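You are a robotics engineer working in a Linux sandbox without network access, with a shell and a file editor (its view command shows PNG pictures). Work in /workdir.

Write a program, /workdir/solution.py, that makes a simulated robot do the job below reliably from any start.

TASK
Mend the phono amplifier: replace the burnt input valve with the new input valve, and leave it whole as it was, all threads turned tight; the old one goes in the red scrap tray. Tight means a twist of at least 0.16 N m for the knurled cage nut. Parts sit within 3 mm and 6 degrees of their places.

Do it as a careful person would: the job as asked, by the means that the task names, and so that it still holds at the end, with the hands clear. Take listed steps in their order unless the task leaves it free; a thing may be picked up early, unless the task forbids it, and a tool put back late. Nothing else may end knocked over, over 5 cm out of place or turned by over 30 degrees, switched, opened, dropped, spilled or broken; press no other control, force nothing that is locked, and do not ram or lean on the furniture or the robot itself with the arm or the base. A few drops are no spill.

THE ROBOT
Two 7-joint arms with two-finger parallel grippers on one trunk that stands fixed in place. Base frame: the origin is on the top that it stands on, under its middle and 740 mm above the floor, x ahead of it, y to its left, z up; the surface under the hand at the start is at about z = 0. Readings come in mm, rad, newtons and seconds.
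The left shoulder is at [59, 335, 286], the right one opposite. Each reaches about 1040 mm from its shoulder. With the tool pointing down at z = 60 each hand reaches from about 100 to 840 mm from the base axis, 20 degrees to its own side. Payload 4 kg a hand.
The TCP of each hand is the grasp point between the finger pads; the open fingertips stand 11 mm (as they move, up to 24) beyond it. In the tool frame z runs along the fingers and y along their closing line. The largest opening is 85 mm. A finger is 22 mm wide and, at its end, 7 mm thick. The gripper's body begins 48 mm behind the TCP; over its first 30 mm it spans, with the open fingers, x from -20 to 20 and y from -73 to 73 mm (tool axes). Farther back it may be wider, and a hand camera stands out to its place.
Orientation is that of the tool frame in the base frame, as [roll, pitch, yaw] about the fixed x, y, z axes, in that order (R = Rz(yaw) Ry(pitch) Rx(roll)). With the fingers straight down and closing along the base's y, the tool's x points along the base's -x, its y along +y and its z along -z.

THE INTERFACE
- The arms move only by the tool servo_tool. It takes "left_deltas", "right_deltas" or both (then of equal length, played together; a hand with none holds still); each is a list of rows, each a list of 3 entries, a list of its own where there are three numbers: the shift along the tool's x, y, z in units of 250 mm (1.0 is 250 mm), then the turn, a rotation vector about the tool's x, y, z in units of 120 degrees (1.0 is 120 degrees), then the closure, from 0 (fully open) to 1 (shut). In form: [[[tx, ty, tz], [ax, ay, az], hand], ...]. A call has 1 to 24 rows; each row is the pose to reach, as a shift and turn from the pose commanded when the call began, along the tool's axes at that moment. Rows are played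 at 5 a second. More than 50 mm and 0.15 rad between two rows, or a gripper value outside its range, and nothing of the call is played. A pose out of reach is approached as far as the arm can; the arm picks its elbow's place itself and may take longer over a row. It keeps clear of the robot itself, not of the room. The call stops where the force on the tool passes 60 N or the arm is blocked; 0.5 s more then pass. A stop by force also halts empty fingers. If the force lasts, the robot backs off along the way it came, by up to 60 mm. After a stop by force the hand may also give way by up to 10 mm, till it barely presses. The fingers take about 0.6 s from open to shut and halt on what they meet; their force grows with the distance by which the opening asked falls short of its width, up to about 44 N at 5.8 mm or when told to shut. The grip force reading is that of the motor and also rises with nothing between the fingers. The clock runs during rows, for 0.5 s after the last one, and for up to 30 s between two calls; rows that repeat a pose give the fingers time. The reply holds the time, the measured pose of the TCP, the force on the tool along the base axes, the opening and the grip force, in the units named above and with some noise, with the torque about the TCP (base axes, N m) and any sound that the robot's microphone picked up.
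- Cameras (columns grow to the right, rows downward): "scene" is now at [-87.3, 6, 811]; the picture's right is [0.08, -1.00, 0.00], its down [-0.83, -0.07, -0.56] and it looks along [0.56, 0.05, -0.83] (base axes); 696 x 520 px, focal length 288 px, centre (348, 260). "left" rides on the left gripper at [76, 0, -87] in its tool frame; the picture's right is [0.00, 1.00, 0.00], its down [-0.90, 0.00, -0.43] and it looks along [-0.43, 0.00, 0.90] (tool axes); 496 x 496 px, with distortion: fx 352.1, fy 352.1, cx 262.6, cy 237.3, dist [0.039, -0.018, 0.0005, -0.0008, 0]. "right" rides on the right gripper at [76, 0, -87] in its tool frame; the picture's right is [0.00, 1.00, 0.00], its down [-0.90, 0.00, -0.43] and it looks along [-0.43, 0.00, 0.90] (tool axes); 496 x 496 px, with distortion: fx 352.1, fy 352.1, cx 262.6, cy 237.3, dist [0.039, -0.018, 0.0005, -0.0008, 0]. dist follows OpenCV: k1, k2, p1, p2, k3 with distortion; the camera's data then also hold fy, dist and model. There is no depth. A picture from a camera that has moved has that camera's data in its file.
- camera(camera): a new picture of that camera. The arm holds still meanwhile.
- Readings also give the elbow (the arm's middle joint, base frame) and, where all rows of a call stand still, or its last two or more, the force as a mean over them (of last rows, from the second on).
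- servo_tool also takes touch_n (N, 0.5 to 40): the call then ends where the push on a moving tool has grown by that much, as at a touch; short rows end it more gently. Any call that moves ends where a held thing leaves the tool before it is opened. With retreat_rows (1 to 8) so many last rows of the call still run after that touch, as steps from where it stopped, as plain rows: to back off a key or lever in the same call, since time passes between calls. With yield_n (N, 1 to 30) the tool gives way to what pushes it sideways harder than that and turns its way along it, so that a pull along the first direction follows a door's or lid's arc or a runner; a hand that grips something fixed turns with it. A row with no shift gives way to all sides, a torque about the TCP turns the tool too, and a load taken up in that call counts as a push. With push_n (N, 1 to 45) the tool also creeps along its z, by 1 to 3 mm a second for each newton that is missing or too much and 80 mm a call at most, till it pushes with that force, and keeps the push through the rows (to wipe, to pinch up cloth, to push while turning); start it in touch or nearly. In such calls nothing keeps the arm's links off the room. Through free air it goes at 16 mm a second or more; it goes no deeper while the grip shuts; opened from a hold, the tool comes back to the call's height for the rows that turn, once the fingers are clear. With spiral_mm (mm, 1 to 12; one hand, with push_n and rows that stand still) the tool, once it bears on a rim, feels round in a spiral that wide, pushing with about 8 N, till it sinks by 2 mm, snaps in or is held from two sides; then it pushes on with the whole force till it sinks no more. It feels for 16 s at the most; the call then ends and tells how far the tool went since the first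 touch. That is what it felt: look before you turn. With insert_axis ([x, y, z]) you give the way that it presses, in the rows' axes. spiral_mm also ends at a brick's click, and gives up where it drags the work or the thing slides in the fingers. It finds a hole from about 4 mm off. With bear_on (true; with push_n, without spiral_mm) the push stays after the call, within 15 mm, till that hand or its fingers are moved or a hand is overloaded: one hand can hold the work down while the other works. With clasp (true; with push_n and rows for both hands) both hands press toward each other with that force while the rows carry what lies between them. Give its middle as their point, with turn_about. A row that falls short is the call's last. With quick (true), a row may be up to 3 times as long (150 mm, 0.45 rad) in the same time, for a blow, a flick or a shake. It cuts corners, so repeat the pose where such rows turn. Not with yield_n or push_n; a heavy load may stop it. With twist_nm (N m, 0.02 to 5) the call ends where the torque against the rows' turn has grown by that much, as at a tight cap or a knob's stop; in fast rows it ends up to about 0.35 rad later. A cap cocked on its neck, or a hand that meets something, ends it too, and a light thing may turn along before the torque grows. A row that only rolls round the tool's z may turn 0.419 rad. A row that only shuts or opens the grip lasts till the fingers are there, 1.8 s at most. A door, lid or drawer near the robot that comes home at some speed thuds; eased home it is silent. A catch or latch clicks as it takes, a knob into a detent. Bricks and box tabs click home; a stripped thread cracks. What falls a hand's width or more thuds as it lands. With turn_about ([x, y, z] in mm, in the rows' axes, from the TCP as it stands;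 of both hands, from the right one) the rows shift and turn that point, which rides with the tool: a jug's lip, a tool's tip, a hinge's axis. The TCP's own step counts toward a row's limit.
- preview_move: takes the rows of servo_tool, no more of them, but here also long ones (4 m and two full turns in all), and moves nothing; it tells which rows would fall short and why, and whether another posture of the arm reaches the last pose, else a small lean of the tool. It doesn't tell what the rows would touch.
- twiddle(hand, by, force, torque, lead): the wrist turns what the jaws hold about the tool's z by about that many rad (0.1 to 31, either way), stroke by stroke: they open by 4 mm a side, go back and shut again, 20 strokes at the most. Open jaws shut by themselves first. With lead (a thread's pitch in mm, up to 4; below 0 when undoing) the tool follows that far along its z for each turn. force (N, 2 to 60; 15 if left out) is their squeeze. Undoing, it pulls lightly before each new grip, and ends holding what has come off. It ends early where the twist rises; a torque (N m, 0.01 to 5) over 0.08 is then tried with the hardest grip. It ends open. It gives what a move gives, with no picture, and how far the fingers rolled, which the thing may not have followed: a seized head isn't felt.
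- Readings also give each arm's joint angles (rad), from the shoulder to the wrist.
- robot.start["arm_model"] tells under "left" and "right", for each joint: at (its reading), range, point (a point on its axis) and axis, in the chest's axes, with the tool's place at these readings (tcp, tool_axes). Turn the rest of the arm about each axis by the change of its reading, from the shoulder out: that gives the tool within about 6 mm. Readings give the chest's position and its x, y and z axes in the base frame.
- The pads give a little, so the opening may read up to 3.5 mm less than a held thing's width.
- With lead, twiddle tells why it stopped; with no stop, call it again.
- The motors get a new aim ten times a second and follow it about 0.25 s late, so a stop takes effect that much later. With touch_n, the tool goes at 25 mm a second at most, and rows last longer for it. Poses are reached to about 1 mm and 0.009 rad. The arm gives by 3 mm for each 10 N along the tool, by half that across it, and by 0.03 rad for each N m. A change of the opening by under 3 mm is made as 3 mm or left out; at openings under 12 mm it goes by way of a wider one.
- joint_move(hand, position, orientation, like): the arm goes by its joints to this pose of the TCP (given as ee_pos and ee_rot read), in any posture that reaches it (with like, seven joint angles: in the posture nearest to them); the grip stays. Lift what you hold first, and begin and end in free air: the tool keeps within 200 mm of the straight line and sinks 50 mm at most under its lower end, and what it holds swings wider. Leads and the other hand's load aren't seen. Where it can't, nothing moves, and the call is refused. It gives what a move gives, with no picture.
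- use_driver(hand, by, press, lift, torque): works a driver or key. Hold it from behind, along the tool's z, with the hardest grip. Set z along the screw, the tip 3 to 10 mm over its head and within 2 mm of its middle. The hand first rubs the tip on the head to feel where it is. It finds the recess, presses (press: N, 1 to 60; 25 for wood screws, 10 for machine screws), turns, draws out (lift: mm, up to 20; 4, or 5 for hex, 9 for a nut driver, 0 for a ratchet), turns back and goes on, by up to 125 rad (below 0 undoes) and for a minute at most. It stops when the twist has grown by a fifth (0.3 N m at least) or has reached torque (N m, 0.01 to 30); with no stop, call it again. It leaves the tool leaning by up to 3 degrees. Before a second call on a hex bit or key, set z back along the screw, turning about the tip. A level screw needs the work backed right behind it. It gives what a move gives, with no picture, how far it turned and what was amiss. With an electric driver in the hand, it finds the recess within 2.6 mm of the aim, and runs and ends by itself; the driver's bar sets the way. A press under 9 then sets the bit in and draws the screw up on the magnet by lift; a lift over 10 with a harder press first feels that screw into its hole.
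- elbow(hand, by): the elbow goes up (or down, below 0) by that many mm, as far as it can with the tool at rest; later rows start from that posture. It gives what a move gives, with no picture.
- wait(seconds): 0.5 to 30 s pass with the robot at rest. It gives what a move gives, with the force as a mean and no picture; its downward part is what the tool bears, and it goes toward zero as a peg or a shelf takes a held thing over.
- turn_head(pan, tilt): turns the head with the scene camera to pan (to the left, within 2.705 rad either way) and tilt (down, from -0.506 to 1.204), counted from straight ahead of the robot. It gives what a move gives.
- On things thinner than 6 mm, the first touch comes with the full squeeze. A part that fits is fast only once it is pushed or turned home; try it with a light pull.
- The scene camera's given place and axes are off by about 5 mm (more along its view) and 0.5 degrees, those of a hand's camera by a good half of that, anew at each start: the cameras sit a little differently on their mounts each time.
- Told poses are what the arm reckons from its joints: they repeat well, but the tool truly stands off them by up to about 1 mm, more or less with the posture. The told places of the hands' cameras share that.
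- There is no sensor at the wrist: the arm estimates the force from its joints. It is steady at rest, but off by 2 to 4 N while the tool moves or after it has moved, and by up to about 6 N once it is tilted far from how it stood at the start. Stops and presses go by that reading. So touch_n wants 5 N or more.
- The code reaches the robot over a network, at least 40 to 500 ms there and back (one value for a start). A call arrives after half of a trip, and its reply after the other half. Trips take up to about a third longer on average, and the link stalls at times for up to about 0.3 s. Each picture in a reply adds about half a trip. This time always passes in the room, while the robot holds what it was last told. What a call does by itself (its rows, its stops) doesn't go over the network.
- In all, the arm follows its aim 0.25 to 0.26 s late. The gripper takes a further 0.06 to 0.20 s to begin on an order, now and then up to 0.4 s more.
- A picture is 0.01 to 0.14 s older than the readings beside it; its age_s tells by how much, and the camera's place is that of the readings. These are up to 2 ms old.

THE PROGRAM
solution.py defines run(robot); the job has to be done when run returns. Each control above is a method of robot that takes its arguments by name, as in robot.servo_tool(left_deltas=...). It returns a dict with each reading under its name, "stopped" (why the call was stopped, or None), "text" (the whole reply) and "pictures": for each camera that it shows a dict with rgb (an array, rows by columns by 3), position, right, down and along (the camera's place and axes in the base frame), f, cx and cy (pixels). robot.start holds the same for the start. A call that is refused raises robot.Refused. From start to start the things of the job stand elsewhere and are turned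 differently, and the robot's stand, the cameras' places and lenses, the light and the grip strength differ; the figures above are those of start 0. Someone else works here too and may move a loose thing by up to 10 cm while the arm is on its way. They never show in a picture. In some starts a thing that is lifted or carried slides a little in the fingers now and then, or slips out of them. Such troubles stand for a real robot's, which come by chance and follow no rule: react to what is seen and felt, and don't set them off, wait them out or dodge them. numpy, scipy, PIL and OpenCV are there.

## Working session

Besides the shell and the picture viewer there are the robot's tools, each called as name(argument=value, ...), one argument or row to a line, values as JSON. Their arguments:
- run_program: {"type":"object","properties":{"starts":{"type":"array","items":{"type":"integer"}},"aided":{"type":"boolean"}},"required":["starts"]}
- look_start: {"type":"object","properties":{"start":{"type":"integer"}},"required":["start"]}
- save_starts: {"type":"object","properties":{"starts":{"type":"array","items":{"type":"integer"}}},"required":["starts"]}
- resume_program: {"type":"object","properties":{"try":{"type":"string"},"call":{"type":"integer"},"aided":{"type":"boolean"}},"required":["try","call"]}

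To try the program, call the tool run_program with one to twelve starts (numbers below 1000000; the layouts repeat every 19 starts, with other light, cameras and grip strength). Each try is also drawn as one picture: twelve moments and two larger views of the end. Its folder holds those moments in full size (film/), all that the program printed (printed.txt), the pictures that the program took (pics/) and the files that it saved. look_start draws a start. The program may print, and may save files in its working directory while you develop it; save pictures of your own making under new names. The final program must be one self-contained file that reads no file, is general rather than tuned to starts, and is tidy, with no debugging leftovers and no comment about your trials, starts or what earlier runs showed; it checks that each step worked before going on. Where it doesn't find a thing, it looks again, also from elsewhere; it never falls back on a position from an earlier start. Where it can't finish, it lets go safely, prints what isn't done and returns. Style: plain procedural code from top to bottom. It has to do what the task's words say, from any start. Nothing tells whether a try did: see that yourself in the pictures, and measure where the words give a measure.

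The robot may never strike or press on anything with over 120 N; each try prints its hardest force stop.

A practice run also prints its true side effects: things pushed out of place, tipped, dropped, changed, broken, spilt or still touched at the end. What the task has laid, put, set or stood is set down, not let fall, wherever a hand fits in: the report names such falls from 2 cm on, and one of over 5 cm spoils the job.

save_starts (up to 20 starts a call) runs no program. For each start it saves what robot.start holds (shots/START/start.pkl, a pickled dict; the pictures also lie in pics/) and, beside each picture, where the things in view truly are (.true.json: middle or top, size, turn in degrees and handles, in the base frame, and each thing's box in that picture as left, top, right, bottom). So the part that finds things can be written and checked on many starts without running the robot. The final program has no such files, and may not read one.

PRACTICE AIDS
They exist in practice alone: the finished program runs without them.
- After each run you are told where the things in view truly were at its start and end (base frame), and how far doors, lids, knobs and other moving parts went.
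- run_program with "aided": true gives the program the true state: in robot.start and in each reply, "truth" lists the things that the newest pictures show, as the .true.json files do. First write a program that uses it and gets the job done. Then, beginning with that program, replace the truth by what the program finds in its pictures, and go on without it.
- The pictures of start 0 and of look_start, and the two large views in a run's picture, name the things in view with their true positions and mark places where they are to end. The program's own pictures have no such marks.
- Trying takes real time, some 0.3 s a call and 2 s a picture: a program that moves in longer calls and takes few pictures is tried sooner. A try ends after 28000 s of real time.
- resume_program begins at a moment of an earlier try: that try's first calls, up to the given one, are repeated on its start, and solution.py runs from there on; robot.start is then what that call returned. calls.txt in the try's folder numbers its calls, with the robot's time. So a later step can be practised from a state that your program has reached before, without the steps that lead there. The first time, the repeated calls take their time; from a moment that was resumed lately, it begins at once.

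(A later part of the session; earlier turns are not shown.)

```bash
cd /workdir; sed -n '335,360p;885,910p' runs/032_start77/log.txt | cut -c1-330; echo; sed -n '222,244p' runs/032_start79/log.txt | cut -c1-330; echo;  sed -n '735,771p' runs/032_start75/log.txt | cut -c1-330
```

```text
   #202 camera left
   > spot_part (view) second nut
    = measure amp ([478.4, -27.0, 0.0][51.7, 0.0, -0.0],0.90)  
    = measure second nut ([532.5, 41.8, 140.9][51.7, 0.0, -0.0],0.95)  
    = measure second nut ([532.3, 41.7, 141.5][51.7, 0.0, -0.0],0.95)  
    = measure second nut ([532.1, 41.5, 142.0][51.7, 0.0, -0.0],0.95)  
    = match_seated second nut [532.5, 41.8, 140.9][51.7, 0.0, -0.0]  
   #203 t500 servo l 4 {'touch_n': 9} [531.9, 41.4, 154.8][39.2, -0.1, -0.0] F [-1.2, -0.4, 2.3] Tz 0.1 w 39.3 g 0.0 q [-0.0, 0.0, 1.9] el49 
   #204 t502 servo l 1  [531.5, 41.8, 155.0][39.2, -0.1, 0.1] F [-2.8, 1.3, 2.5] Tz 0.07 w 23.1 g 43.9 q [-0.0, 0.0, 1.9] el49 
  < grasp [-0.7, 0.1, 13.9][-12.5, -0.0, 0.0]^
  > unscrew second nut left
   #205 t510 servo l 23  [531.6, 41.4, 155.0][39.2, -0.0, -0.2] F [0.9, -1.7, 0.7] Tz -0.07 w 32.5 g 0.1 q [-1.0, 0.8, 1.4] el37 
   #206 t518 servo l 23  [531.9, 41.8, 155.5][39.2, -0.0, -0.2] F [0.1, -0.1, 1.4] Tz 0.04 w 32.5 g 0.0 q [-1.1, 0.8, 1.3] el36 
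   #207 t526 servo l 23  [531.5, 42.2, 156.3][39.1, 0.1, -0.3] F [1.7, 1.0, 0.3] Tz 0.16 w 32.8 g 0.0 q [-1.1, 0.8, 1.3] el35 
   #208 t534 servo l 23  [532.0, 41.6, 157.4][39.3, -0.0, -0.1] F [1.9, 0.2, 0.3] Tz 0.08 w 32.0 g 0.1 q [-1.0, 0.8, 1.4] el38 
   #209 t542 servo l 23  [531.6, 41.9, 157.1][39.0, 0.1, -0.1] F [0.1, 2.0, 0.2] Tz 0.0 w 32.5 g 0.1 q [-1.0, 0.8, 1.4] el37 
   #210 t550 servo l 23  [531.8, 42.0, 157.7][39.1, -0.1, -0.2] F [-1.1, -0.4, 0.4] Tz 0.03 w 32.8 g 0.1 q [-1.0, 0.8, 1.4] el38 
   #211 t558 servo l 23  [531.9, 41.3, 157.9][39.0, 0.1, -0.1] F [0.7, 0.3, 0.6] Tz 0.06 w 32.0 g 0.1 q [-1.0, 0.8, 1.4] el38 
   #212 t566 servo l 23  [532.4, 41.3, 158.4][39.0, -0.0, -0.3] F [1.3, -1.6, 2.0] Tz 0.09 w 31.7 g 0.0 q [-1.0, 0.8, 1.4] el37 
   #213 t594 twidd l 0 {'by': -20, 'lead': -0.8, 'force': 30} [532.0, 42.0, 164.9][-21.1, -0.1, 0.1] F [-0.2, 1.7, 0.7] Tz 0.09 w 22.4 g 43.7 q [0.7, -0.5, -3.0] el46 ['fingers rolled: -8.378', 'strokes: 3', 'stopped: it has come off its thread and is still held']
   #214 t596 servo l 5 {'touch_n': 10} [532.2, 41.6, 172.7][-21.1, -0.1, 0.2] F [0.3, 1.7, 1.0] Tz 0.01 w 22.4 g 43.8 q [0.7, -0.5, -3.0] el47 
  #215 t598 servo l 6  [532.0, 42.4, 198.2][-21.1, -0.2, 0.2] F [2.4, -0.4, 1.2] Tz 0.02 w 20.0 g 2.5 q [0.7, -0.4, -3.0] el48 
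  > check_load
   #216 camera left
   !! Trouble the second nut has left the fingers
> recover second nut
  = match_seated second nut [532.8, 41.5, 140.8][51.8, -0.0, -0.0]  
> refit first nut
 > stand_up first nut
  = choose_grip first nut (left,[0.0, 0.0, 14.0][-15.0, -0.0, 0.0]^)  
 = choose_grip first nut (left,[0.0, 0.0, 14.0][15.0, -0.0, 0.0]^)  
 > pick first nut (left,[0.0, 0.0, 14.0][15.0, -0.0, 0.0]^)
  > grasp first nut left [0.0, 0.0, 14.0][15.0, -0.0, 0.0]^
   #456 t1143 joint l 0  [435.9, 38.5, 209.8][138.1, -0.1, 0.1] F [2.0, 0.5, 1.8] Tz 0.05 w 35.1 g 0.0 q [0.0, -0.0, 0.1] el62 
   #457 t1146 joint l 0  [315.7, 34.6, 209.9][148.7, 0.2, -0.0] F [-0.7, -0.1, 0.4] Tz -0.03 w 35.1 g 0.1 q [0.0, -0.0, -0.3] el73 
   #458 t1147 servo l 3  [315.5, 35.1, 91.7][149.1, -0.3, -0.1] F [0.4, 0.8, -0.1] Tz 0.0 w 39.3 g 0.1 q [0.0, 0.0, -0.3] el61 
   #459 camera left
   > spot_part (view) first nut
    = best_match first nut [316.1, 34.2, 23.3][133.9, 0.0, 0.0]  q0.98
   #460 t1151 servo l 4 {'touch_n': 9} [316.3, 34.9, 36.9][149.1, -0.2, -0.1] F [0.8, 1.1, -0.4] Tz -0.06 w 39.3 g 0.0 q [-0.0, 0.0, -0.3] el54 
   #461 camera left
   > spot_part (view) first nut
    = best_match first nut [316.3, 34.1, 23.6][133.9, 0.0, 0.0]  q0.99
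   #462 t1153 servo l 1  [316.5, 34.6, 37.4][149.1, -0.2, -0.1] F [0.6, 1.0, -0.2] Tz -0.09 w 23.1 g 43.5 q [0.0, 0.0, -0.3] el54 
  < grasp [-0.4, -0.1, 13.4][15.0, -0.0, 0.0]^
  #463 t1155 servo l 6  [316.5, 34.3, 62.1][149.1, -0.2, 0.0] F [-0.8, -0.8, -0.9] Tz -0.06 w 23.1 g 43.9 q [-0.0, 0.0, -0.3] el57 
  > check_load
   #464 camera left
    in hand [0.1, -0.1, -13.2][-15.0, -0.0, 0.0] q0.99 n1
 #465 t1158 servo l 4  [315.7, 34.5, 192.7][149.1, -0.1, 0.0] F [-0.1, 1.9, 0.8] Tz -0.03 w 0.0 g 32.5 q [-0.0, 0.0, -0.3] el71 ['heard: thud', 'stopped in row 4 (left hand): the held thing left the tool; the commanded pose is now the measured one']
 !! Trouble the first nut has left the fingers
> recover first nut

  < grasp [-0.2, 0.2, 14.3][-56.3, -0.0, 0.0]^
  > unscrew first nut left
   #133 t244 servo l 23  [546.3, -52.4, 156.3][32.5, -0.3, 0.1] F [-0.5, 1.4, -1.5] Tz -0.06 w 32.5 g 0.0 q [-0.9, 0.7, 1.5] el33 
   #134 t252 servo l 23  [546.3, -53.2, 156.8][32.6, -0.2, -0.0] F [-1.0, 0.6, -1.0] Tz -0.06 w 32.8 g 0.1 q [-0.9, 0.8, 1.5] el32 
   #135 t260 servo l 23  [546.0, -52.4, 157.5][32.7, -0.3, -0.2] F [0.4, -0.8, -2.0] Tz -0.03 w 32.8 g 0.1 q [-0.9, 0.8, 1.5] el32 
   #136 t268 servo l 23  [546.2, -52.5, 157.7][32.5, -0.3, -0.1] F [-0.4, -0.2, -1.6] Tz -0.05 w 32.5 g 0.0 q [-0.9, 0.7, 1.5] el33 
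   #137 t276 servo l 23  [546.1, -52.5, 158.1][32.5, -0.1, 0.0] F [0.4, 1.2, -0.7] Tz -0.06 w 31.9 g 0.1 q [-0.9, 0.7, 1.5] el33 
   #138 t284 servo l 23  [546.1, -52.8, 159.0][32.6, -0.3, -0.1] F [-0.1, 0.1, -2.0] Tz -0.16 w 32.8 g 0.1 q [-0.9, 0.7, 1.5] el33 
   #139 t292 servo l 23  [546.3, -53.0, 159.8][32.4, -0.1, 0.1] F [0.2, 0.4, -0.9] Tz -0.03 w 32.8 g 0.0 q [-0.9, 0.7, 1.5] el33 
   #140 t300 servo l 23  [546.3, -52.6, 159.8][32.7, -0.1, -0.0] F [0.3, 1.8, -1.2] Tz 0.05 w 32.5 g 0.1 q [-0.9, 0.7, 1.5] el33 
   #141 t328 twidd l 0 {'by': -20, 'lead': -0.8, 'force': 30} [545.7, -52.2, 165.9][-47.3, -0.1, -0.3] F [-1.0, -0.3, -1.5] Tz -0.14 w 23.2 g 36.6 q [0.3, -0.2, -2.8] el41 ['fingers rolled: -8.029', 'strokes: 3', 'stopped: it has come off its thread and is still held']
   #142 t330 servo l 5 {'touch_n': 10} [546.2, -52.7, 173.3][-47.3, -0.1, -0.3] F [-1.5, 0.2, -1.4] Tz -0.08 w 23.2 g 36.9 q [0.3, -0.2, -2.8] el41 
  #143 t331 servo l 6  [546.1, -53.0, 199.1][-47.3, -0.1, -0.2] F [-0.7, 1.3, -1.8] Tz -0.04 w 23.2 g 36.5 q [0.3, -0.2, -2.8] el42 
  > check_load
   #144 camera left
    in hand [-0.3, -0.1, -15.1][56.3, -0.0, 0.0] q0.94 n1
 = choose_spot first nut left [434.5, -136.8, 23.2][-120.3, 0.0, -0.0] cpu1.2 
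 > set_down [434.5, -136.8, 23.2][-120.3, 0.0, -0.0]
  #145 t336 joint l 0  [490.9, -95.1, 198.6][-111.6, -0.3, -0.2] F [-0.2, 0.9, -1.0] Tz -0.04 w 23.2 g 36.1 q [0.0, -0.0, -1.9] el44 
  #146 t340 joint l 0  [434.5, -137.2, 198.4][-176.6, -0.0, 0.0] F [0.3, 0.0, -0.9] Tz -0.18 w 23.2 g 36.6 q [-0.0, 0.0, -1.0] el45 
  #147 t341 servo l 4  [434.4, -136.7, 63.3][-176.5, -0.0, -0.1] F [0.2, 0.7, -0.7] Tz -0.15 w 0.0 g 28.3 q [-0.0, 0.0, -1.0] el37 ['stopped in row 4 (left hand): the held thing left the tool; the commanded pose is now the measured one']
  !! Trouble the first nut has left the fingers
> recover first nut

 < descend 4.76
 > screw_on second nut
  #368 t843 servo l 23 {'push_n': 6} [343.9, -43.4, 155.3][-124.2, 0.2, 0.1] F [-0.6, 0.8, -0.8] Tz 0.14 w 32.0 g 0.0 q [0.1, -0.0, -1.9] el59 
  #369 camera left
  = measure amp ([306.0, -122.1, 0.1][64.3, -0.0, 0.0],0.96)  
  #370 t845 servo l 1  [344.3, -43.5, 158.9][-124.3, -0.3, 0.0] F [-0.6, -0.4, 1.0] Tz 0.0 w 32.0 g 0.0 q [0.1, -0.0, -1.8] el60 
  #371 t854 servo l 23 {'twist_nm': 0.3} [343.6, -43.9, 158.3][-124.5, -0.3, 0.1] F [-0.5, -0.4, 0.2] Tz 0.26 w 32.0 g 0.1 q [1.5, -1.0, -1.0] el34 
  #372 t861 servo l 23 {'twist_nm': 0.3} [343.9, -43.4, 157.6][-124.2, -0.5, 0.0] F [-0.8, -1.3, -0.2] Tz 0.07 w 32.4 g 0.1 q [1.4, -0.9, -1.1] el36 
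  #373 t868 servo l 23 {'twist_nm': 0.3} [344.2, -44.1, 157.8][-124.4, -0.1, -0.1] F [-0.3, 0.0, 0.0] Tz 0.01 w 32.4 g 0.0 q [1.4, -0.9, -1.1] el37 
  #374 t877 servo l 23 {'twist_nm': 0.3} [344.4, -43.7, 156.9][-124.4, -0.3, 0.2] F [-0.6, 0.6, -0.5] Tz 0.13 w 32.8 g 0.0 q [1.4, -0.9, -1.1] el38 
  #375 t884 servo l 23 {'twist_nm': 0.3} [344.3, -43.8, 156.9][-124.2, -0.4, 0.2] F [0.2, -0.4, 0.4] Tz 0.15 w 31.7 g 0.1 q [1.3, -0.9, -1.1] el39 
  #376 t891 servo l 23 {'twist_nm': 0.3} [343.4, -43.3, 156.2][-124.1, -0.2, -0.0] F [0.2, -0.5, 0.0] Tz 0.17 w 32.8 g 0.2 q [1.3, -0.9, -1.1] el40 
  #377 t898 servo l 23 {'twist_nm': 0.3} [344.0, -43.4, 155.2][-124.1, -0.4, 0.1] F [-0.2, 0.8, -0.2] Tz 0.14 w 31.7 g 0.1 q [1.3, -0.9, -1.1] el41 
  #378 t906 servo l 23 {'twist_nm': 0.3} [344.1, -43.2, 154.9][-124.4, -0.5, 0.0] F [-1.8, -0.4, -0.3] Tz 0.17 w 32.4 g 0.0 q [1.3, -0.9, -1.1] el41 
  #379 t923 twidd l 0 {'by': 20, 'lead': 0.8, 'force': 15, 'torque': 0.24} [343.6, -43.7, 154.3][110.9, 0.2, 0.2] F [-1.1, -0.6, -0.1] Tz 0.15 w 35.3 g 0.0 q [0.6, -0.4, 0.6] el57 ['fingers rolled: 3.002', 'strokes: 3', 'stopped: the twist at the wrist rose to the torque asked for']
  #380 t924 servo l 4  [343.7, -43.7, 209.2][111.0, 0.2, 0.1] F [-1.1, 0.5, -0.6] Tz 0.03 w 35.3 g 0.0 q [0.6, -0.3, 0.6] el61 
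 #381 camera left
 > spot_part (view) second nut
  = measure amp ([305.9, -122.4, -0.0][64.2, -0.0, 0.0],0.88)  
  = measure second nut ([344.1, -43.4, 140.4][64.2, -0.0, 0.0],0.94)  
  = measure second nut ([344.1, -43.6, 140.9][64.2, -0.0, 0.0],0.95)  
  = measure second nut ([344.2, -43.9, 141.4][64.2, -0.0, 0.0],0.94)  
  = match_seated second nut [344.1, -43.4, 140.4][64.2, -0.0, 0.0]  
> refit first nut
 > stand_up first nut
  = choose_grip first nut (left,[0.0, 0.0, 14.0][-60.0, -0.0, 0.0]^)  
 = choose_grip first nut (left,[0.0, 0.0, 14.0][-135.0, -0.0, 0.0]^)  
 > pick first nut (left,[0.0, 0.0, 14.0][-135.0, -0.0, 0.0]^)
  > grasp first nut left [0.0, 0.0, 14.0][-135.0, -0.0, 0.0]^
   #382 t927 joint l 0  [434.3, -64.7, 209.5][100.0, 0.2, 0.3] F [-0.6, 0.7, -1.5] Tz 0.14 w 35.3 g 0.0 q [-0.0, 0.0, 0.6] el54 
   #383 t929 joint l 0  [524.6, -84.4, 209.1][89.1, -0.0, 0.0] F [-0.6, -0.1, -0.6] Tz 0.09 w 35.3 g 0.1 q [-0.0, 0.0, 0.9] el42 
   #384 t931 servo l 3  [524.7, -85.9, 92.9][89.1, -0.0, -0.1] F [-0.7, -0.3, 0.2] Tz 0.1 w 39.2 g 0.1 q [-0.0, 0.0, 0.8] el36 
   #385 camera left
   > spot_part (view) first nut
    = best_match first nut None  q0.07
    !! Trouble the first nut isn't where it was
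> recover first nut
```

```bash
cd /workdir; for d in runs/*/; do if [ -f $d/printed.txt ]; then if grep -q "@@" $d/log.txt 2>/dev/null; then continue; fi; n=$(grep -c "left the fingers" $d/printed.txt); if [ "$n" != 0 ]; then echo "$d: $(grep 'left the fingers' $d/printed.txt | sed 's/Trying again: the //; s/ has left the fingers//' | tr '\n' ';')"; fi; fi; done; ls runs | wc -l
```

```text
runs/014_start1/: new valve;
runs/015_start1/: cage;
runs/018_start29/: second nut;
runs/022_start45/: first nut;
runs/022_start49/: second nut;
runs/025_start44/: second nut;
runs/032_start73/: first nut;first nut;first nut;
runs/032_start77/: second nut;first nut;
runs/032_start79/: first nut;
156
```

```bash
cd /workdir; sed -n '333,348p' dev/p4_world.py; awk 'length>120 {print FILENAME": "FNR": "length}' dev/p[1-5]_*.py | wc -l; awk 'length>125 {print FILENAME": "FNR": "length}' dev/p[1-5]_*.py; python -m pyflakes solution.py 2>&1 | head; python -m pycodestyle --version; python -m flake8 --version
```

```text
def best_match(views, name, guesses, least=None):
    """The pose that fits a part's edges best, from several guesses of which the first is favoured; None if none fits."""
    matches = [(None, least or (FAINT if kind_of(name) == "nut" else CLEAR))]
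    for guess in guesses:
        pose, quality = measure(views, name, measure(views, name, guess, 4.5)[0], 1.5)
        if is_apart(name, pose):
            matches.append((pose, quality + 0.04 * (guess is guesses[0])))
    return max(matches, key=lambda match: match[1])[0]


def around(kind, pose):
    """Guesses near a pose; for a nut also with its other face foremost."""
    poses = [pose] + [pose @ frame(z=-HEIGHT[kind], roll=np.pi)] * (kind == "nut")
    return [frame(x, y) @ guess for x, y in ((0, 0), (6, 0), (-6, 0), (0, 6), (0, -6)) for guess in poses]

10
python3.13: No module named pyflakes
python3.13: No module named pycodestyle
python3.13: No module named flake8
```

```bash
cd /workdir; cat dev/xb.sh dev/res.py; grep -l EXC runs/*/printed.txt; for s in 69 70 71 72 74 76 78 80; do echo "$s: $(grep -h "twidd.*torque" runs/032_start$s/log.txt | sed -E "s/.*(#[0-9]+).*Tz ([-0-9.]+).*(fingers rolled: [-0-9.]+)', '(strokes: [0-9]+).*/\1 Tz \2 \3 \4/" | tr '\n' '|')"; done; tail -22 runs/032_start70/log.txt | cut -c1-260; tail -12 runs/032_start70/calls.txt | cut -c1-200
```

```text
#!/bin/bash
cd /workdir/dev; cat p1_motion.py p2_vision.py p3_models.py p4_world.py p5_job.py res.py $1 hooks.py > ../solution.py
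def restore(robot, run, n, start):
    import pickle
    d=pickle.load(open(f'/workdir/runs/{run}/st{n:04d}.pkl','rb')); state.clear(); state.update(d)
    s=pickle.load(open(f'/workdir/shots/{start%19}/start.pkl','rb'))
    if 'arm_model' not in robot.start: robot.start['arm_model']=s['arm_model']
    state.setdefault('snapped',False); state.setdefault('attempt',0)
    state.update({'robot':robot,'reading':{},'skins':{}}); note_readings(robot.start); call('wait',seconds=0.5)
    state.setdefault('bare',np.ones((161,361),bool))
runs/012_start1/printed.txt
runs/012_start13/printed.txt
runs/012_start2/printed.txt
runs/012_start4/printed.txt
runs/013_start1/printed.txt
runs/013_start13/printed.txt
runs/013_start4/printed.txt
69: #399 Tz 0.1 fingers rolled: 2.81 strokes: 3|#427 Tz 0.2 fingers rolled: 17.453 strokes: 6|#428 Tz 0.01 fingers rolled: 15.708 strokes: 6|#429 Tz 0.08 fingers rolled: 0.314 strokes: 2|
70: #404 Tz -0.11 fingers rolled: 3.019 strokes: 3|#435 Tz -0.06 fingers rolled: 2.81 strokes: 3|
71: #399 Tz -0.1 fingers rolled: 2.688 strokes: 3|#431 Tz 0.0 fingers rolled: 3.089 strokes: 3|
72: #392 Tz -0.06 fingers rolled: 4.119 strokes: 3|#417 Tz 0.02 fingers rolled: 16.232 strokes: 6|#418 Tz -0.05 fingers rolled: 15.708 strokes: 6|#419 Tz -0.08 fingers rolled: 0.14 strokes: 2|
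74: #389 Tz -0.02 fingers rolled: 2.723 strokes: 3|#420 Tz -0.02 fingers rolled: 2.374 strokes: 3|
76: #388 Tz 0.18 fingers rolled: 4.294 strokes: 3|#417 Tz 0.06 fingers rolled: 13.142 strokes: 7|
78: #379 Tz 0.16 fingers rolled: 4.189 strokes: 3|#410 Tz 0.05 fingers rolled: 4.119 strokes: 3|
80: #396 Tz -0.06 fingers rolled: 3.368 strokes: 3|#427 Tz 0.03 fingers rolled: 2.618 strokes: 3|
  #430 t1039 servo r 23 {'twist_nm': 0.3} [433.1, -139.2, 156.6][-43.3, 0.2, -0.0] F [1.1, 0.5, 1.6] Tz -0.06 w 32.4 g 0.0 q [-1.3, 0.9, 1.1] el42 
  #431 t1046 servo r 23 {'twist_nm': 0.3} [433.9, -139.3, 155.7][-43.4, 0.2, 0.1] F [0.4, 1.5, 0.6] Tz -0.02 w 32.4 g 0.1 q [-1.3, 0.9, 1.1] el43 
  #432 t1054 servo r 23 {'twist_nm': 0.3} [432.9, -139.4, 155.6][-43.7, 0.1, 0.2] F [-0.1, 1.0, 2.1] Tz -0.1 w 32.4 g 0.0 q [-1.3, 0.8, 1.1] el44 
  #433 t1062 servo r 23 {'twist_nm': 0.3} [434.3, -139.7, 155.2][-43.2, 0.2, -0.1] F [-1.0, -0.2, 1.0] Tz -0.03 w 32.4 g 0.0 q [-1.2, 0.8, 1.1] el45 
  #434 t1069 servo r 23 {'twist_nm': 0.3} [433.1, -139.3, 154.2][-43.4, 0.1, 0.1] F [1.0, 0.1, 1.1] Tz 0.01 w 32.4 g 0.1 q [-1.2, 0.8, 1.2] el46 
  #435 t1086 twidd r 0 {'by': 20, 'lead': 0.8, 'force': 15, 'torque': 0.24} [432.7, -139.1, 153.8][-165.9, -0.1, -0.1] F [0.6, -0.7, 0.9] Tz -0.06 w 33.8 g 0.0 q [-0.6, 0.3, -0.5] el61 ['fingers rolled: 2.81', 'strokes: 3', 'stopped: the twist at the wrist ros
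  #436 t1088 servo r 4  [433.1, -139.2, 209.2][-165.9, -0.0, -0.1] F [-0.2, -0.3, -0.6] Tz -0.15 w 33.8 g 0.2 q [-0.6, 0.3, -0.5] el66 
 #437 camera right
 > spot_part (view) first nut
  = measure amp ([400.4, -57.2, 0.2][112.0, -0.0, -0.0],0.90)  
  = measure first nut ([433.5, -138.6, 141.1][112.0, -0.0, -0.0],0.96)  
  = measure first nut ([433.7, -138.6, 141.6][112.0, -0.0, -0.0],0.96)  
  = measure first nut ([433.9, -138.5, 142.0][112.0, -0.0, -0.0],0.96)  
  = match_seated first nut [433.5, -138.6, 141.1][112.0, -0.0, -0.0]  
> let_go
 #438 t1090 servo r 5  [432.9, -139.5, 400.1][-165.9, -0.0, -0.1] F [-0.6, -0.3, 0.7] Tz -0.06 w 33.8 g 0.0 q [-0.6, 0.2, -0.4] el73 
 #439 t1093 joint r 0  [401.5, -238.5, 400.2][-179.8, -0.2, -0.1] F [1.1, 2.4, 0.2] Tz -0.13 w 33.8 g 0.1 q [-0.0, 0.0, -0.3] el84 
 #440 t1094 joint r 0  [361.2, -364.8, 399.5][162.8, -0.0, -0.3] F [0.8, 1.1, 0.1] Tz -0.04 w 33.8 g 0.1 q [0.1, -0.0, -0.2] el86 
 #441 t1097 joint r 0  [321.3, -489.6, 399.5][145.9, -0.1, -0.0] F [0.8, 1.1, 0.6] Tz 0.05 w 33.8 g 0.1 q [0.4, 0.0, -0.1] el86 
 #442 t1099 joint r 0  [290.1, -590.1, 400.2][131.8, -0.0, -0.1] F [-1.1, 1.8, 1.5] Tz -0.03 w 33.8 g 0.0 q [0.0, -0.0, 0.0] el85 
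 #443 t1100 servo r 1  [290.2, -589.8, 400.1][131.9, -0.0, -0.1] F [-0.9, 1.9, 1.3] Tz -0.04 w 33.8 g 0.1 q [0.0, -0.0, 0.0] el84 
mounts {'left': '[1.2, -1.3, 0.4][-0.1, 0.2, 0.2]', 'right': '[1.2, 0.2, -2.1][0.1, -0.1, 0.1]', 'scene': '[0.0, 0.0, 0.0][0.0, -0.0, 0.0]'}
432 1053.8 s servo_tool
433 1061.5 s servo_tool
434 1069.0 s servo_tool
435 1086.4 s twiddle
436 1087.9 s servo_tool
437 1088.2 s camera
438 1090.1 s servo_tool
439 1092.6 s joint_move
440 1094.4 s joint_move
441 1096.7 s joint_move
442 1099.2 s joint_move
443 1100.1 s servo_tool
```

```bash
cd /workdir; for s in 69 72 76; do echo == $s; awk '/screw_on first nut/{f=1} f' runs/032_start$s/log.txt | head -24 | grep -v "camera\|measure" | cut -c1-420; done
```

```text
== 69
 > screw_on first nut
  #423 t948 servo r 23 {'push_n': 6} [548.9, -58.0, 156.9][-41.5, -0.1, -0.1] F [0.5, 1.9, -0.3] Tz 0.08 w 32.5 g 0.0 q [-0.2, 0.2, 1.8] el48 
  #425 t949 servo r 1  [548.5, -57.8, 159.1][-41.6, -0.1, -0.1] F [0.1, 1.7, -1.1] Tz -0.09 w 32.5 g 0.0 q [-0.2, 0.2, 1.8] el48 
  #427 t1014 twidd r 0 {'by': 20, 'lead': 0.8, 'force': 15, 'torque': 0.24} [548.5, -58.1, 157.6][15.5, -0.5, 0.5] F [-0.6, 1.7, -2.8] Tz 0.2 w 34.3 g 0.1 q [0.7, -0.6, -3.0] el44 ['fingers rolled: 17.453', 'strokes: 6']
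  #428 t1084 twidd r 0 {'by': 20, 'lead': 0.8, 'force': 15, 'torque': 0.24} [548.0, -57.9, 157.1][15.1, -0.5, 0.2] F [1.8, -0.2, 0.5] Tz 0.01 w 34.3 g 0.0 q [0.7, -0.5, -3.0] el44 ['fingers rolled: 15.708', 'strokes: 6']
  #429 t1106 twidd r 0 {'by': 20, 'lead': 0.8, 'force': 15, 'torque': 0.24} [548.0, -57.8, 157.2][163.2, -0.1, -0.5] F [-1.2, 0.6, -1.3] Tz 0.08 w 34.3 g 0.0 q [0.1, -0.1, -0.8] el49 ['fingers rolled: 0.314', 'strokes: 2', 'stopped: the twist at the wrist rose to the torque asked for']
  #430 t1107 servo r 4  [548.4, -57.8, 211.9][163.2, -0.0, -0.5] F [-1.5, 0.5, -2.8] Tz -0.02 w 34.3 g 0.1 q [0.1, -0.1, -0.8] el52 
 > spot_part (view) first nut
  = match_seated first nut [548.8, -58.1, 140.9][167.8, -0.0, 0.0]  
> let_go
 #432 t1109 servo r 5  [548.0, -58.0, 400.3][163.1, -0.0, -0.6] F [0.8, 1.0, 0.9] Tz 0.14 w 34.3 g 0.0 q [0.1, -0.1, -0.8] el53 
 #433 t1111 joint r 0  [499.1, -159.7, 400.5][157.3, -0.1, -0.6] F [-0.9, 2.8, -0.9] Tz 0.22 w 34.3 g 0.1 q [0.0, -0.0, -0.8] el68 
 #434 t1112 joint r 0  [449.7, -260.5, 400.8][151.3, -0.0, -0.2] F [0.2, 3.1, -1.2] Tz 0.06 w 34.3 g 0.0 q [0.0, -0.0, -0.7] el79 
 #435 t1114 joint r 0  [388.2, -388.0, 400.7][143.9, -0.0, -0.5] F [0.5, 0.6, -0.5] Tz 0.0 w 34.3 g 0.0 q [0.2, -0.0, -0.4] el86 
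 #436 t1116 joint r 0  [339.3, -488.7, 399.8][137.9, -0.0, -0.1] F [-0.2, 2.4, -0.1] Tz -0.04 w 34.3 g 0.2 q [0.3, -0.0, -0.2] el90 
 #437 t1118 joint r 0  [289.7, -590.0, 399.9][131.8, -0.1, -0.2] F [0.4, 1.1, -0.7] Tz 0.04 w 34.3 g 0.0 q [0.0, -0.0, 0.0] el85 
== 72
 > screw_on first nut
  #413 t920 servo r 23 {'push_n': 6} [312.2, -119.3, 155.8][-29.8, -0.1, -0.1] F [-0.6, 0.2, -1.1] Tz 0.04 w 32.8 g 0.1 q [-0.2, 0.1, 1.8] el74 
  #415 t921 servo r 1  [312.6, -119.3, 159.0][-30.4, -0.1, -0.1] F [-0.8, 0.1, -1.5] Tz -0.21 w 32.8 g 0.0 q [-0.2, 0.1, 1.8] el74 
  #417 t988 twidd r 0 {'by': 20, 'lead': 0.8, 'force': 15, 'torque': 0.24} [312.4, -119.2, 157.5][-15.9, -0.2, 0.1] F [-1.2, -0.1, -0.6] Tz 0.02 w 35.6 g 0.1 q [1.7, -0.9, -3.1] el42 ['fingers rolled: 16.232', 'strokes: 6']
  #418 t1060 twidd r 0 {'by': 20, 'lead': 0.8, 'force': 15, 'torque': 0.24} [311.9, -119.0, 155.3][-15.6, -0.0, -0.3] F [-0.1, -0.2, -1.4] Tz -0.05 w 36.4 g 0.0 q [1.7, -0.9, -3.1] el42 ['fingers rolled: 15.708', 'strokes: 6']
  #419 t1080 twidd r 0 {'by': 20, 'lead': 0.8, 'force': 15, 'torque': 0.24} [312.0, -118.8, 155.1][149.3, 0.2, 0.4] F [-1.9, 0.3, -0.8] Tz -0.08 w 34.4 g 0.0 q [0.8, -0.3, -0.8] el70 ['fingers rolled: 0.14', 'strokes: 2', 'stopped: the twist at the wrist rose to the torque asked for']
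  #420 t1081 servo r 4  [311.9, -118.4, 210.4][149.3, 0.2, 0.4] F [-0.6, 0.2, -1.8] Tz -0.01 w 34.4 g 0.1 q [0.9, -0.2, -1.0] el76 
 > spot_part (view) first nut
  = match_seated first nut [311.3, -119.1, 140.5][11.5, 0.0, -0.0]  
> let_go
 #422 t1083 servo r 4  [311.5, -118.3, 330.0][149.3, 0.2, 0.3] F [-0.1, 0.0, -1.4] Tz -0.19 w 34.4 g 0.1 q [0.9, -0.0, -1.2] el86 
 #423 t1086 joint r 0  [310.8, -118.1, 330.4][149.3, 0.2, 0.6] F [-0.6, 0.5, -1.8] Tz 0.01 w 34.4 g 0.0 q [0.1, 0.0, -1.2] el86 
 #424 t1088 joint r 0  [304.9, -236.4, 348.2][144.9, 0.4, 0.5] F [-1.3, -0.1, -2.4] Tz 0.09 w 34.4 g 0.1 q [0.0, 0.0, -1.0] el83 
 #425 t1090 joint r 0  [300.1, -354.4, 365.6][140.6, 0.2, 0.3] F [-1.0, 0.1, -1.5] Tz 0.03 w 34.4 g 0.2 q [0.0, 0.0, -0.6] el80 
 #426 t1092 joint r 0  [295.0, -472.3, 382.6][136.5, -0.0, -0.0] F [-1.2, 0.3, -1.1] Tz 0.09 w 34.4 g 0.0 q [0.0, 0.0, -0.2] el84 
 #427 t1093 joint r 0  [289.9, -590.3, 400.5][131.8, -0.2, -0.1] F [0.1, 1.5, -1.7] Tz -0.12 w 34.4 g 0.1 q [0.0, -0.0, 0.0] el84 
== 76
 > screw_on first nut
  #408 t1006 servo r 23 {'push_n': 6} [426.8, -148.8, 155.8][-44.2, -0.1, 0.3] F [-0.6, 1.4, 0.5] Tz 0.09 w 32.3 g 0.0 q [-0.2, 0.1, 1.8] el66 
  #410 t1008 servo r 1  [427.8, -149.0, 158.8][-44.2, 0.2, -0.0] F [-1.4, 0.0, 1.2] Tz 0.01 w 32.3 g 0.1 q [-0.2, 0.1, 1.8] el65 
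  #411 t1016 servo r 23 {'twist_nm': 0.3} [427.6, -149.5, 158.2][-44.3, -0.1, -0.0] F [-2.1, 1.6, -0.2] Tz 0.0 w 32.8 g 0.0 q [-1.2, 0.8, 1.2] el47 
  #412 t1023 servo r 23 {'twist_nm': 0.3} [428.1, -148.8, 158.7][-44.0, 0.1, -0.0] F [-0.8, 1.3, -0.7] Tz -0.08 w 32.8 g 0.0 q [-1.2, 0.8, 1.2] el48 
  #413 t1033 servo r 23 {'twist_nm': 0.3} [427.8, -149.4, 157.6][-44.3, 0.1, -0.1] F [-0.6, 0.2, 0.6] Tz 0.01 w 32.3 g 0.2 q [-1.2, 0.7, 1.2] el49 
  #414 t1041 servo r 23 {'twist_nm': 0.3} [428.6, -149.5, 157.2][-44.3, -0.1, 0.0] F [-2.0, 3.3, -1.3] Tz -0.04 w 32.8 g 0.1 q [-1.4, 1.0, 1.0] el38 
  #415 t1050 servo r 23 {'twist_nm': 0.3} [428.4, -149.4, 156.8][-44.5, 0.2, 0.1] F [-0.9, 0.9, -0.4] Tz -0.07 w 32.8 g 0.1 q [-1.4, 0.9, 1.0] el40 
  #417 t1120 twidd r 0 {'by': 20, 'lead': 0.8, 'force': 15, 'torque': 0.24} [427.4, -148.8, 154.8][131.6, -0.3, 0.3] F [0.1, 2.2, 0.6] Tz 0.06 w 34.4 g 0.1 q [0.6, -0.3, -1.0] el63 ['fingers rolled: 13.142', 'strokes: 7', 'stopped: the twist at the wrist rose to the torque asked for']
  #418 t1122 servo r 4  [427.0, -148.7, 210.4][131.6, -0.3, 0.2] F [-1.9, -0.1, 0.5] Tz -0.09 w 34.4 g 0.0 q [0.6, -0.3, -1.0] el68 
 > spot_part (view) first nut
  = match_seated first nut [427.2, -148.6, 140.7][62.4, 0.0, 0.0]  
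> let_go
 #420 t1125 joint r 0  [394.7, -252.4, 255.2][131.6, -0.3, 0.4] F [-1.0, 2.1, -1.0] Tz 0.05 w 34.4 g 0.2 q [0.0, -0.0, -1.1] el81 
 #421 t1127 joint r 0  [362.9, -357.0, 299.5][131.6, -0.3, 0.1] F [0.1, 2.0, 1.6] Tz 0.09 w 34.4 g 0.0 q [0.1, -0.0, -0.7] el89 
 #422 t1129 joint r 0  [322.4, -486.7, 355.1][131.6, -0.3, 0.1] F [-1.9, 3.3, -1.0] Tz -0.07 w 34.4 g 0.1 q [0.4, 0.0, -0.3] el88 
```

```bash
cd /workdir; cat > /tmp/tq.py <<'EOF'
def run(robot):
    for T in (0.10, 0.13, 0.16, 0.19, 0.22, 0.26, 0.32):
        r = robot.twiddle(hand="right", by=-0.8, force=15, torque=T, lead=-0.8)
        print(T, [l for l in r["text"].split("\n") if l.startswith(("fingers", "strokes", "stopped", "heard"))], r["right_ee_pos"], r["right_wrist_torque"])
EOF
cp /tmp/tq.py solution.py
```

```text
(no output)
```

resume_program(
  try="032_start70",
  call=435,
)

```text
start 70: the program ran to its end; ended at 1142 s after 7 calls; force stops 0; side effects: none; picture: runs/033_start70/film.png
truly, at the start (base frame, mm): phono amplifier chassis middle [381.0, -66.0, 74.0], turned 112.0 degrees; valve retainer bar middle [401.0, -58.0, 119.0], turned 112.0 degrees; valve cage middle [401.0, -58.0, 93.0], turned 112.0 degrees; output valve middle [401.0, -58.0, 87.0], turned 112.0 degrees; output valve middle [383.0, -11.0, 87.0], turned 112.0 degrees; new input valve middle [236.0, 103.0, 21.0], turned -4.0 degrees; valve shield middle [420.0, -104.0, 85.0], turned 112.0 degrees; knurled cage nut middle [434.0, -139.0, 134.0], turned 112.0 degrees; knurled cage nut middle [369.0, 24.0, 134.0], turned 112.0 degrees; burnt input valve middle [420.0, -104.0, 81.0], turned 112.0 degrees; red scrap tray top [166.0, 180.0, 15.0], turned 135.0 degrees; phono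 amplifier leaflet middle [185.0, -215.0, 133.0], turned 137.0 degrees; beige work board middle [361.0, 7.0, 10.0], turned 135.0 degrees; scrap tray middle [166.0, 180.0, 25.0], turned 135.0 degrees
truly, at the end (base frame, mm): phono amplifier chassis middle [380.0, -66.0, 74.0], turned 112.0 degrees; valve retainer bar middle [401.0, -57.0, 119.0], turned 112.0 degrees; valve cage middle [400.0, -57.0, 93.0], turned 112.0 degrees; output valve middle [400.0, -57.0, 87.0], turned 112.0 degrees; output valve middle [382.0, -11.0, 87.0], turned 112.0 degrees; new input valve middle [419.0, -104.0, 81.0], turned 175.0 degrees; valve shield middle [419.0, -104.0, 85.0], turned 113.0 degrees; knurled cage nut middle [433.0, -139.0, 135.0], turned 176.0 degrees; knurled cage nut middle [367.0, 24.0, 134.0], turned -130.0 degrees; burnt input valve middle [154.0, 182.0, 25.0], turned 93.0 degrees; red scrap tray top [166.0, 180.0, 15.0], turned 135.0 degrees; beige work board middle [361.0, 7.0, 10.0], turned 135.0 degrees; phono amplifier leaflet middle [185.0, -215.0, 133.0], turned 137.0 degrees; band t-shirt middle [537.0, -534.0, 39.0], its own corners (two of the hem, then the upper outer ends) [[511.0, -597.0, 1.0], [513.0, -528.0, 1.0], [618.0, -475.0, 1.0], [580.0, -549.0, 1.0]], the middle of its top edge [564.0, -535.0, 73.0], 15% lying open; scrap tray middle [166.0, 180.0, 25.0], turned 135.0 degrees
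0.1 ['fingers rolled: 0.0', 'strokes: 2', 'stopped: the twist at the wrist rose to the torque asked for'] [433.0, -139.2, 153.7] [0.11, -0.09, -0.08]
0.13 ['fingers rolled: -0.803', 'strokes: 1'] [433.0, -139.3, 153.7] [0.04, -0.1, -0.07]
0.16 ['fingers rolled: -0.803', 'strokes: 1'] [433.1, -139.4, 153.9] [-0.15, 0.11, -0.04]
0.19 ['fingers rolled: -0.803', 'strokes: 1'] [433.4, -139.2, 153.9] [-0.12, 0.01, -0.1]
0.22 ['fingers rolled: -0.803', 'strokes: 1'] [433.4, -139.0, 154.0] [-0.05, -0.12, -0.01]
0.26 ['fingers rolled: -0.803', 'strokes: 1'] [433.2, -138.9, 154.1] [-0.06, 0.02, -0.02]
0.32 ['fingers rolled: -0.803', 'strokes: 1'] [432.9, -139.1, 154.4] [-0.07, -0.09, -0.01]
```

```bash
cd /workdir; cat > solution.py <<'EOF'
def run(robot):
    r = robot.wait(seconds=0.5)
    print(r["right_ee_pos"])
EOF
grep -n "unscrew first nut" -B4 -A2 runs/032_start70/log.txt | cut -c1-200
```

```text
234-    = match_seated first nut [433.0, -139.3, 141.1][111.8, 0.0, -0.0]  
235-   #146 t264 servo l 4 {'touch_n': 9} [432.9, -139.3, 154.3][19.5, -0.2, -0.4] F [-0.9, -0.7, -0.4] Tz -0.05 w 39.2 g 0.0 q [-0.0, 0.0, 1.9] el44 
236-   #147 t265 servo l 1  [433.0, -139.5, 154.8][19.5, -0.2, -0.5] F [-1.7, 0.0, 1.4] Tz -0.09 w 24.1 g 52.1 q [-0.0, 0.0, 1.9] el44 
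237-  < grasp [0.0, 0.0, 13.2][-92.3, -0.0, 0.0]^
238:  > unscrew first nut left
239-   #148 t273 servo l 23  [433.1, -139.3, 154.8][19.4, 0.2, -0.4] F [0.3, 0.4, 0.3] Tz -0.12 w 32.8 g 0.1 q [-0.9, 0.7, 1.5] el35 
240-   #149 t281 servo l 23  [433.7, -139.6, 155.8][19.2, 0.1, -0.3] F [-1.4, -0.7, 0.5] Tz -0.19 w 32.8 g 0.1 q [-1.0, 0.8, 1.4] el32 
```

resume_program(
  try="032_start70",
  call=435,
)

```text
start 70: the program ran to its end; ended at 1088 s after 1 calls; force stops 0; side effects: none; picture: runs/034_start70/film.png
truly, at the start (base frame, mm): phono amplifier chassis middle [381.0, -66.0, 74.0], turned 112.0 degrees; valve retainer bar middle [401.0, -58.0, 119.0], turned 112.0 degrees; valve cage middle [401.0, -58.0, 93.0], turned 112.0 degrees; output valve middle [401.0, -58.0, 87.0], turned 112.0 degrees; output valve middle [383.0, -11.0, 87.0], turned 112.0 degrees; new input valve middle [236.0, 103.0, 21.0], turned -4.0 degrees; valve shield middle [420.0, -104.0, 85.0], turned 112.0 degrees; knurled cage nut middle [434.0, -139.0, 134.0], turned 112.0 degrees; knurled cage nut middle [369.0, 24.0, 134.0], turned 112.0 degrees; burnt input valve middle [420.0, -104.0, 81.0], turned 112.0 degrees; red scrap tray top [166.0, 180.0, 15.0], turned 135.0 degrees; phono amplifier leaflet middle [185.0, -215.0, 133.0], turned 137.0 degrees; beige work board middle [361.0, 7.0, 10.0], turned 135.0 degrees; scrap tray middle [166.0, 180.0, 25.0], turned 135.0 degrees
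truly, at the end (base frame, mm): phono amplifier chassis middle [380.0, -66.0, 74.0], turned 112.0 degrees; valve retainer bar middle [401.0, -57.0, 119.0], turned 112.0 degrees; valve cage middle [400.0, -57.0, 93.0], turned 112.0 degrees; output valve middle [400.0, -57.0, 87.0], turned 112.0 degrees; output valve middle [382.0, -11.0, 87.0], turned 112.0 degrees; valve shield middle [419.0, -104.0, 85.0], turned 113.0 degrees; knurled cage nut middle [433.0, -139.0, 134.0], turned -99.0 degrees; knurled cage nut middle [367.0, 24.0, 134.0], turned -130.0 degrees; burnt input valve middle [154.0, 182.0, 25.0], turned 93.0 degrees; red scrap tray top [166.0, 180.0, 15.0], turned 135.0 degrees; beige work board middle [361.0, 7.0, 10.0], turned 135.0 degrees; phono amplifier leaflet middle [185.0, -215.0, 133.0], turned 137.0 degrees; band t-shirt middle [537.0, -534.0, 39.0], its own corners (two of the hem, then the upper outer ends) [[511.0, -597.0, 1.0], [513.0, -528.0, 1.0], [618.0, -475.0, 1.0], [580.0, -549.0, 1.0]], the middle of its top edge [564.0, -535.0, 73.0], 15% lying open; scrap tray middle [166.0, 180.0, 25.0], turned 135.0 degrees
[432.9, -139.1, 153.8]
```

```bash
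cd /workdir; cat > solution.py <<'EOF'
def run(robot):
    for T in (0.17, 0.20):
        r = robot.twiddle(hand="right", by=0.8, force=15, torque=T, lead=0.8)
        print(T, [l for l in r["text"].split("\n") if l.startswith(("fingers", "strokes", "stopped", "heard"))], r["right_ee_pos"], r["right_wrist_torque"])
EOF
```

```text
(no output)
```

resume_program(
  try="032_start70",
  call=435,
)

```text
start 70: the program ran to its end; ended at 1109 s after 2 calls; force stops 0; side effects: none; picture: runs/035_start70/film.png
truly, at the start (base frame, mm): phono amplifier chassis middle [381.0, -66.0, 74.0], turned 112.0 degrees; valve retainer bar middle [401.0, -58.0, 119.0], turned 112.0 degrees; valve cage middle [401.0, -58.0, 93.0], turned 112.0 degrees; output valve middle [401.0, -58.0, 87.0], turned 112.0 degrees; output valve middle [383.0, -11.0, 87.0], turned 112.0 degrees; new input valve middle [236.0, 103.0, 21.0], turned -4.0 degrees; valve shield middle [420.0, -104.0, 85.0], turned 112.0 degrees; knurled cage nut middle [434.0, -139.0, 134.0], turned 112.0 degrees; knurled cage nut middle [369.0, 24.0, 134.0], turned 112.0 degrees; burnt input valve middle [420.0, -104.0, 81.0], turned 112.0 degrees; red scrap tray top [166.0, 180.0, 15.0], turned 135.0 degrees; phono amplifier leaflet middle [185.0, -215.0, 133.0], turned 137.0 degrees; beige work board middle [361.0, 7.0, 10.0], turned 135.0 degrees; scrap tray middle [166.0, 180.0, 25.0], turned 135.0 degrees
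truly, at the end (base frame, mm): phono amplifier chassis middle [380.0, -66.0, 74.0], turned 112.0 degrees; valve retainer bar middle [401.0, -57.0, 119.0], turned 112.0 degrees; valve cage middle [400.0, -57.0, 93.0], turned 112.0 degrees; output valve middle [400.0, -57.0, 87.0], turned 112.0 degrees; output valve middle [382.0, -11.0, 87.0], turned 112.0 degrees; valve shield middle [419.0, -104.0, 85.0], turned 113.0 degrees; knurled cage nut middle [433.0, -139.0, 134.0], turned -104.0 degrees; knurled cage nut middle [367.0, 24.0, 134.0], turned -130.0 degrees; burnt input valve middle [154.0, 182.0, 25.0], turned 93.0 degrees; red scrap tray top [166.0, 180.0, 15.0], turned 135.0 degrees; beige work board middle [361.0, 7.0, 10.0], turned 135.0 degrees; phono amplifier leaflet middle [185.0, -215.0, 133.0], turned 137.0 degrees; band t-shirt middle [537.0, -534.0, 39.0], its own corners (two of the hem, then the upper outer ends) [[511.0, -597.0, 1.0], [513.0, -528.0, 1.0], [618.0, -475.0, 1.0], [580.0, -549.0, 1.0]], the middle of its top edge [564.0, -535.0, 73.0], 15% lying open; scrap tray middle [166.0, 180.0, 25.0], turned 135.0 degrees
0.17 ['fingers rolled: 0.017', 'strokes: 2', 'stopped: the twist at the wrist rose to the torque asked for'] [432.8, -139.2, 153.6] [-0.1, -0.09, -0.13]
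0.2 ['fingers rolled: 0.017', 'strokes: 2', 'stopped: the twist at the wrist rose to the torque asked for'] [433.0, -139.1, 153.6] [-0.07, -0.1, -0.06]
```

```bash
cd /workdir; cat > /tmp/curve.py <<'EOF'
import numpy as np
HAND = "right"
def step(robot, a, c):
    return robot.servo_tool(**{HAND + "_deltas": [[[0, 0, 0], [0, 0, a / np.radians(120)], c]]})
def run(robot):
    z = [step(robot, 0.02, 0.6)[HAND + "_wrist_torque"][2] for _ in range(16)]
    print("open", np.round(np.mean(z), 3), np.round(np.std(z), 3))
    for _ in range(2): step(robot, -0.16, 0.6)
    r = step(robot, 0, 1.0); y0 = r[HAND + "_ee_rot"][2]
    out = []
    for i in range(60):
        r = step(robot, 0.02, 1.0)
        out.append((round(float(np.degrees((y0 - r[HAND + "_ee_rot"][2]) % (2 * np.pi))), 1), r[HAND + "_wrist_torque"][2]))
        if "heard" in r["text"] or r["stopped"]:
            print(i, [l for l in r["text"].split("\n") if l.startswith(("stopped", "heard"))]); 
    print(out)
EOF
cp /tmp/curve.py solution.py
```

```text
(no output)
```

resume_program(
  try="032_start70",
  call=435,
)

```text
start 70: the program ran to its end; ended at 1158 s after 79 calls; force stops 0; side effects: ph nut0 is still touched; picture: runs/036_start70/film.png
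truly, at the start (base frame, mm): phono amplifier chassis middle [381.0, -66.0, 74.0], turned 112.0 degrees; valve retainer bar middle [401.0, -58.0, 119.0], turned 112.0 degrees; valve cage middle [401.0, -58.0, 93.0], turned 112.0 degrees; output valve middle [401.0, -58.0, 87.0], turned 112.0 degrees; output valve middle [383.0, -11.0, 87.0], turned 112.0 degrees; new input valve middle [236.0, 103.0, 21.0], turned -4.0 degrees; valve shield middle [420.0, -104.0, 85.0], turned 112.0 degrees; knurled cage nut middle [434.0, -139.0, 134.0], turned 112.0 degrees; knurled cage nut middle [369.0, 24.0, 134.0], turned 112.0 degrees; burnt input valve middle [420.0, -104.0, 81.0], turned 112.0 degrees; red scrap tray top [166.0, 180.0, 15.0], turned 135.0 degrees; phono amplifier leaflet middle [185.0, -215.0, 133.0], turned 137.0 degrees; beige work board middle [361.0, 7.0, 10.0], turned 135.0 degrees; scrap tray middle [166.0, 180.0, 25.0], turned 135.0 degrees
truly, at the end (base frame, mm): phono amplifier chassis middle [380.0, -66.0, 74.0], turned 112.0 degrees; valve retainer bar middle [401.0, -57.0, 119.0], turned 112.0 degrees; valve cage middle [400.0, -57.0, 93.0], turned 111.0 degrees; output valve middle [382.0, -11.0, 87.0], turned 112.0 degrees; valve shield middle [419.0, -104.0, 85.0], turned 113.0 degrees; knurled cage nut middle [433.0, -139.0, 134.0], turned -129.0 degrees; knurled cage nut middle [368.0, 24.0, 134.0], turned -130.0 degrees; burnt input valve middle [154.0, 182.0, 25.0], turned 93.0 degrees; red scrap tray top [166.0, 181.0, 15.0], turned 135.0 degrees; beige work board middle [361.0, 7.0, 10.0], turned 135.0 degrees; phono amplifier leaflet middle [185.0, -215.0, 133.0], turned 137.0 degrees; band t-shirt middle [537.0, -534.0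, 39.0], its own corners (two of the hem, then the upper outer ends) [[511.0, -597.0, 1.0], [513.0, -528.0, 1.0], [618.0, -475.0, 1.0], [580.0, -549.0, 1.0]], the middle of its top edge [564.0, -535.0, 73.0], 15% lying open; scrap tray middle [166.0, 181.0, 25.0], turned 135.0 degrees
open -0.046 0.069
[(0.6, 0.02), (1.7, 0.18), (2.9, 0.22), (3.9, 0.32), (5.0, 0.28), (6.1, 0.22), (7.3, 0.2), (8.4, 0.39), (9.5, 0.2), (10.5, 0.3), (11.7, 0.38), (13.1, 0.47), (14.1, 0.33), (15.3, 0.33), (16.3, 0.35), (17.5, 0.37), (18.7, 0.48), (19.7, 0.22), (20.8, 0.52), (22.2, 0.5), (23.1, 0.39), (24.4, 0.32), (25.3, 0.56), (26.6, 0.39), (27.7, 0.65), (29.0, 0.53), (29.8, 0.58), (31.3, 0.51), (32.3, 0.51), (33.7, 0.47), (34.6, 0.44), (36.1, 0.47), (36.9, 0.5), (38.3, 0.46), (39.2, 0.33), (40.6, 0.41), (41.6, 0.33), (43.1, 0.29), (44.2, 0.31), (45.2, 0.23), (46.3, 0.4), (47.6, 0.23), (48.7, 0.3), (49.9, 0.2), (51.3, 0.3), (52.3, 0.18), (53.5, 0.14), (54.8, 0.18), (56.0, 0.11), (57.2, 0.09), (58.2, 0.01), (59.6, 0.03), (60.5, -0.05), (62.2, -0.09), (63.2, -0.1), (64.2, -0.12), (65.4, -0.11), (66.5, -0.09), (68.0, -0.13), (69.3, -0.29)]
```

```bash
cd /workdir; cat > solution.py <<'EOF'
def run(robot):
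    for T in (0.36, 0.5, 0.7, 1.0, 1.5):
        r = robot.twiddle(hand="right", by=2.0, force=15, torque=T, lead=0.8)
        print(T, [l for l in r["text"].split("\n") if l.startswith(("fingers", "strokes", "stopped", "heard"))], r["right_ee_pos"], r["right_wrist_torque"])
EOF
```

```text
(no output)
```

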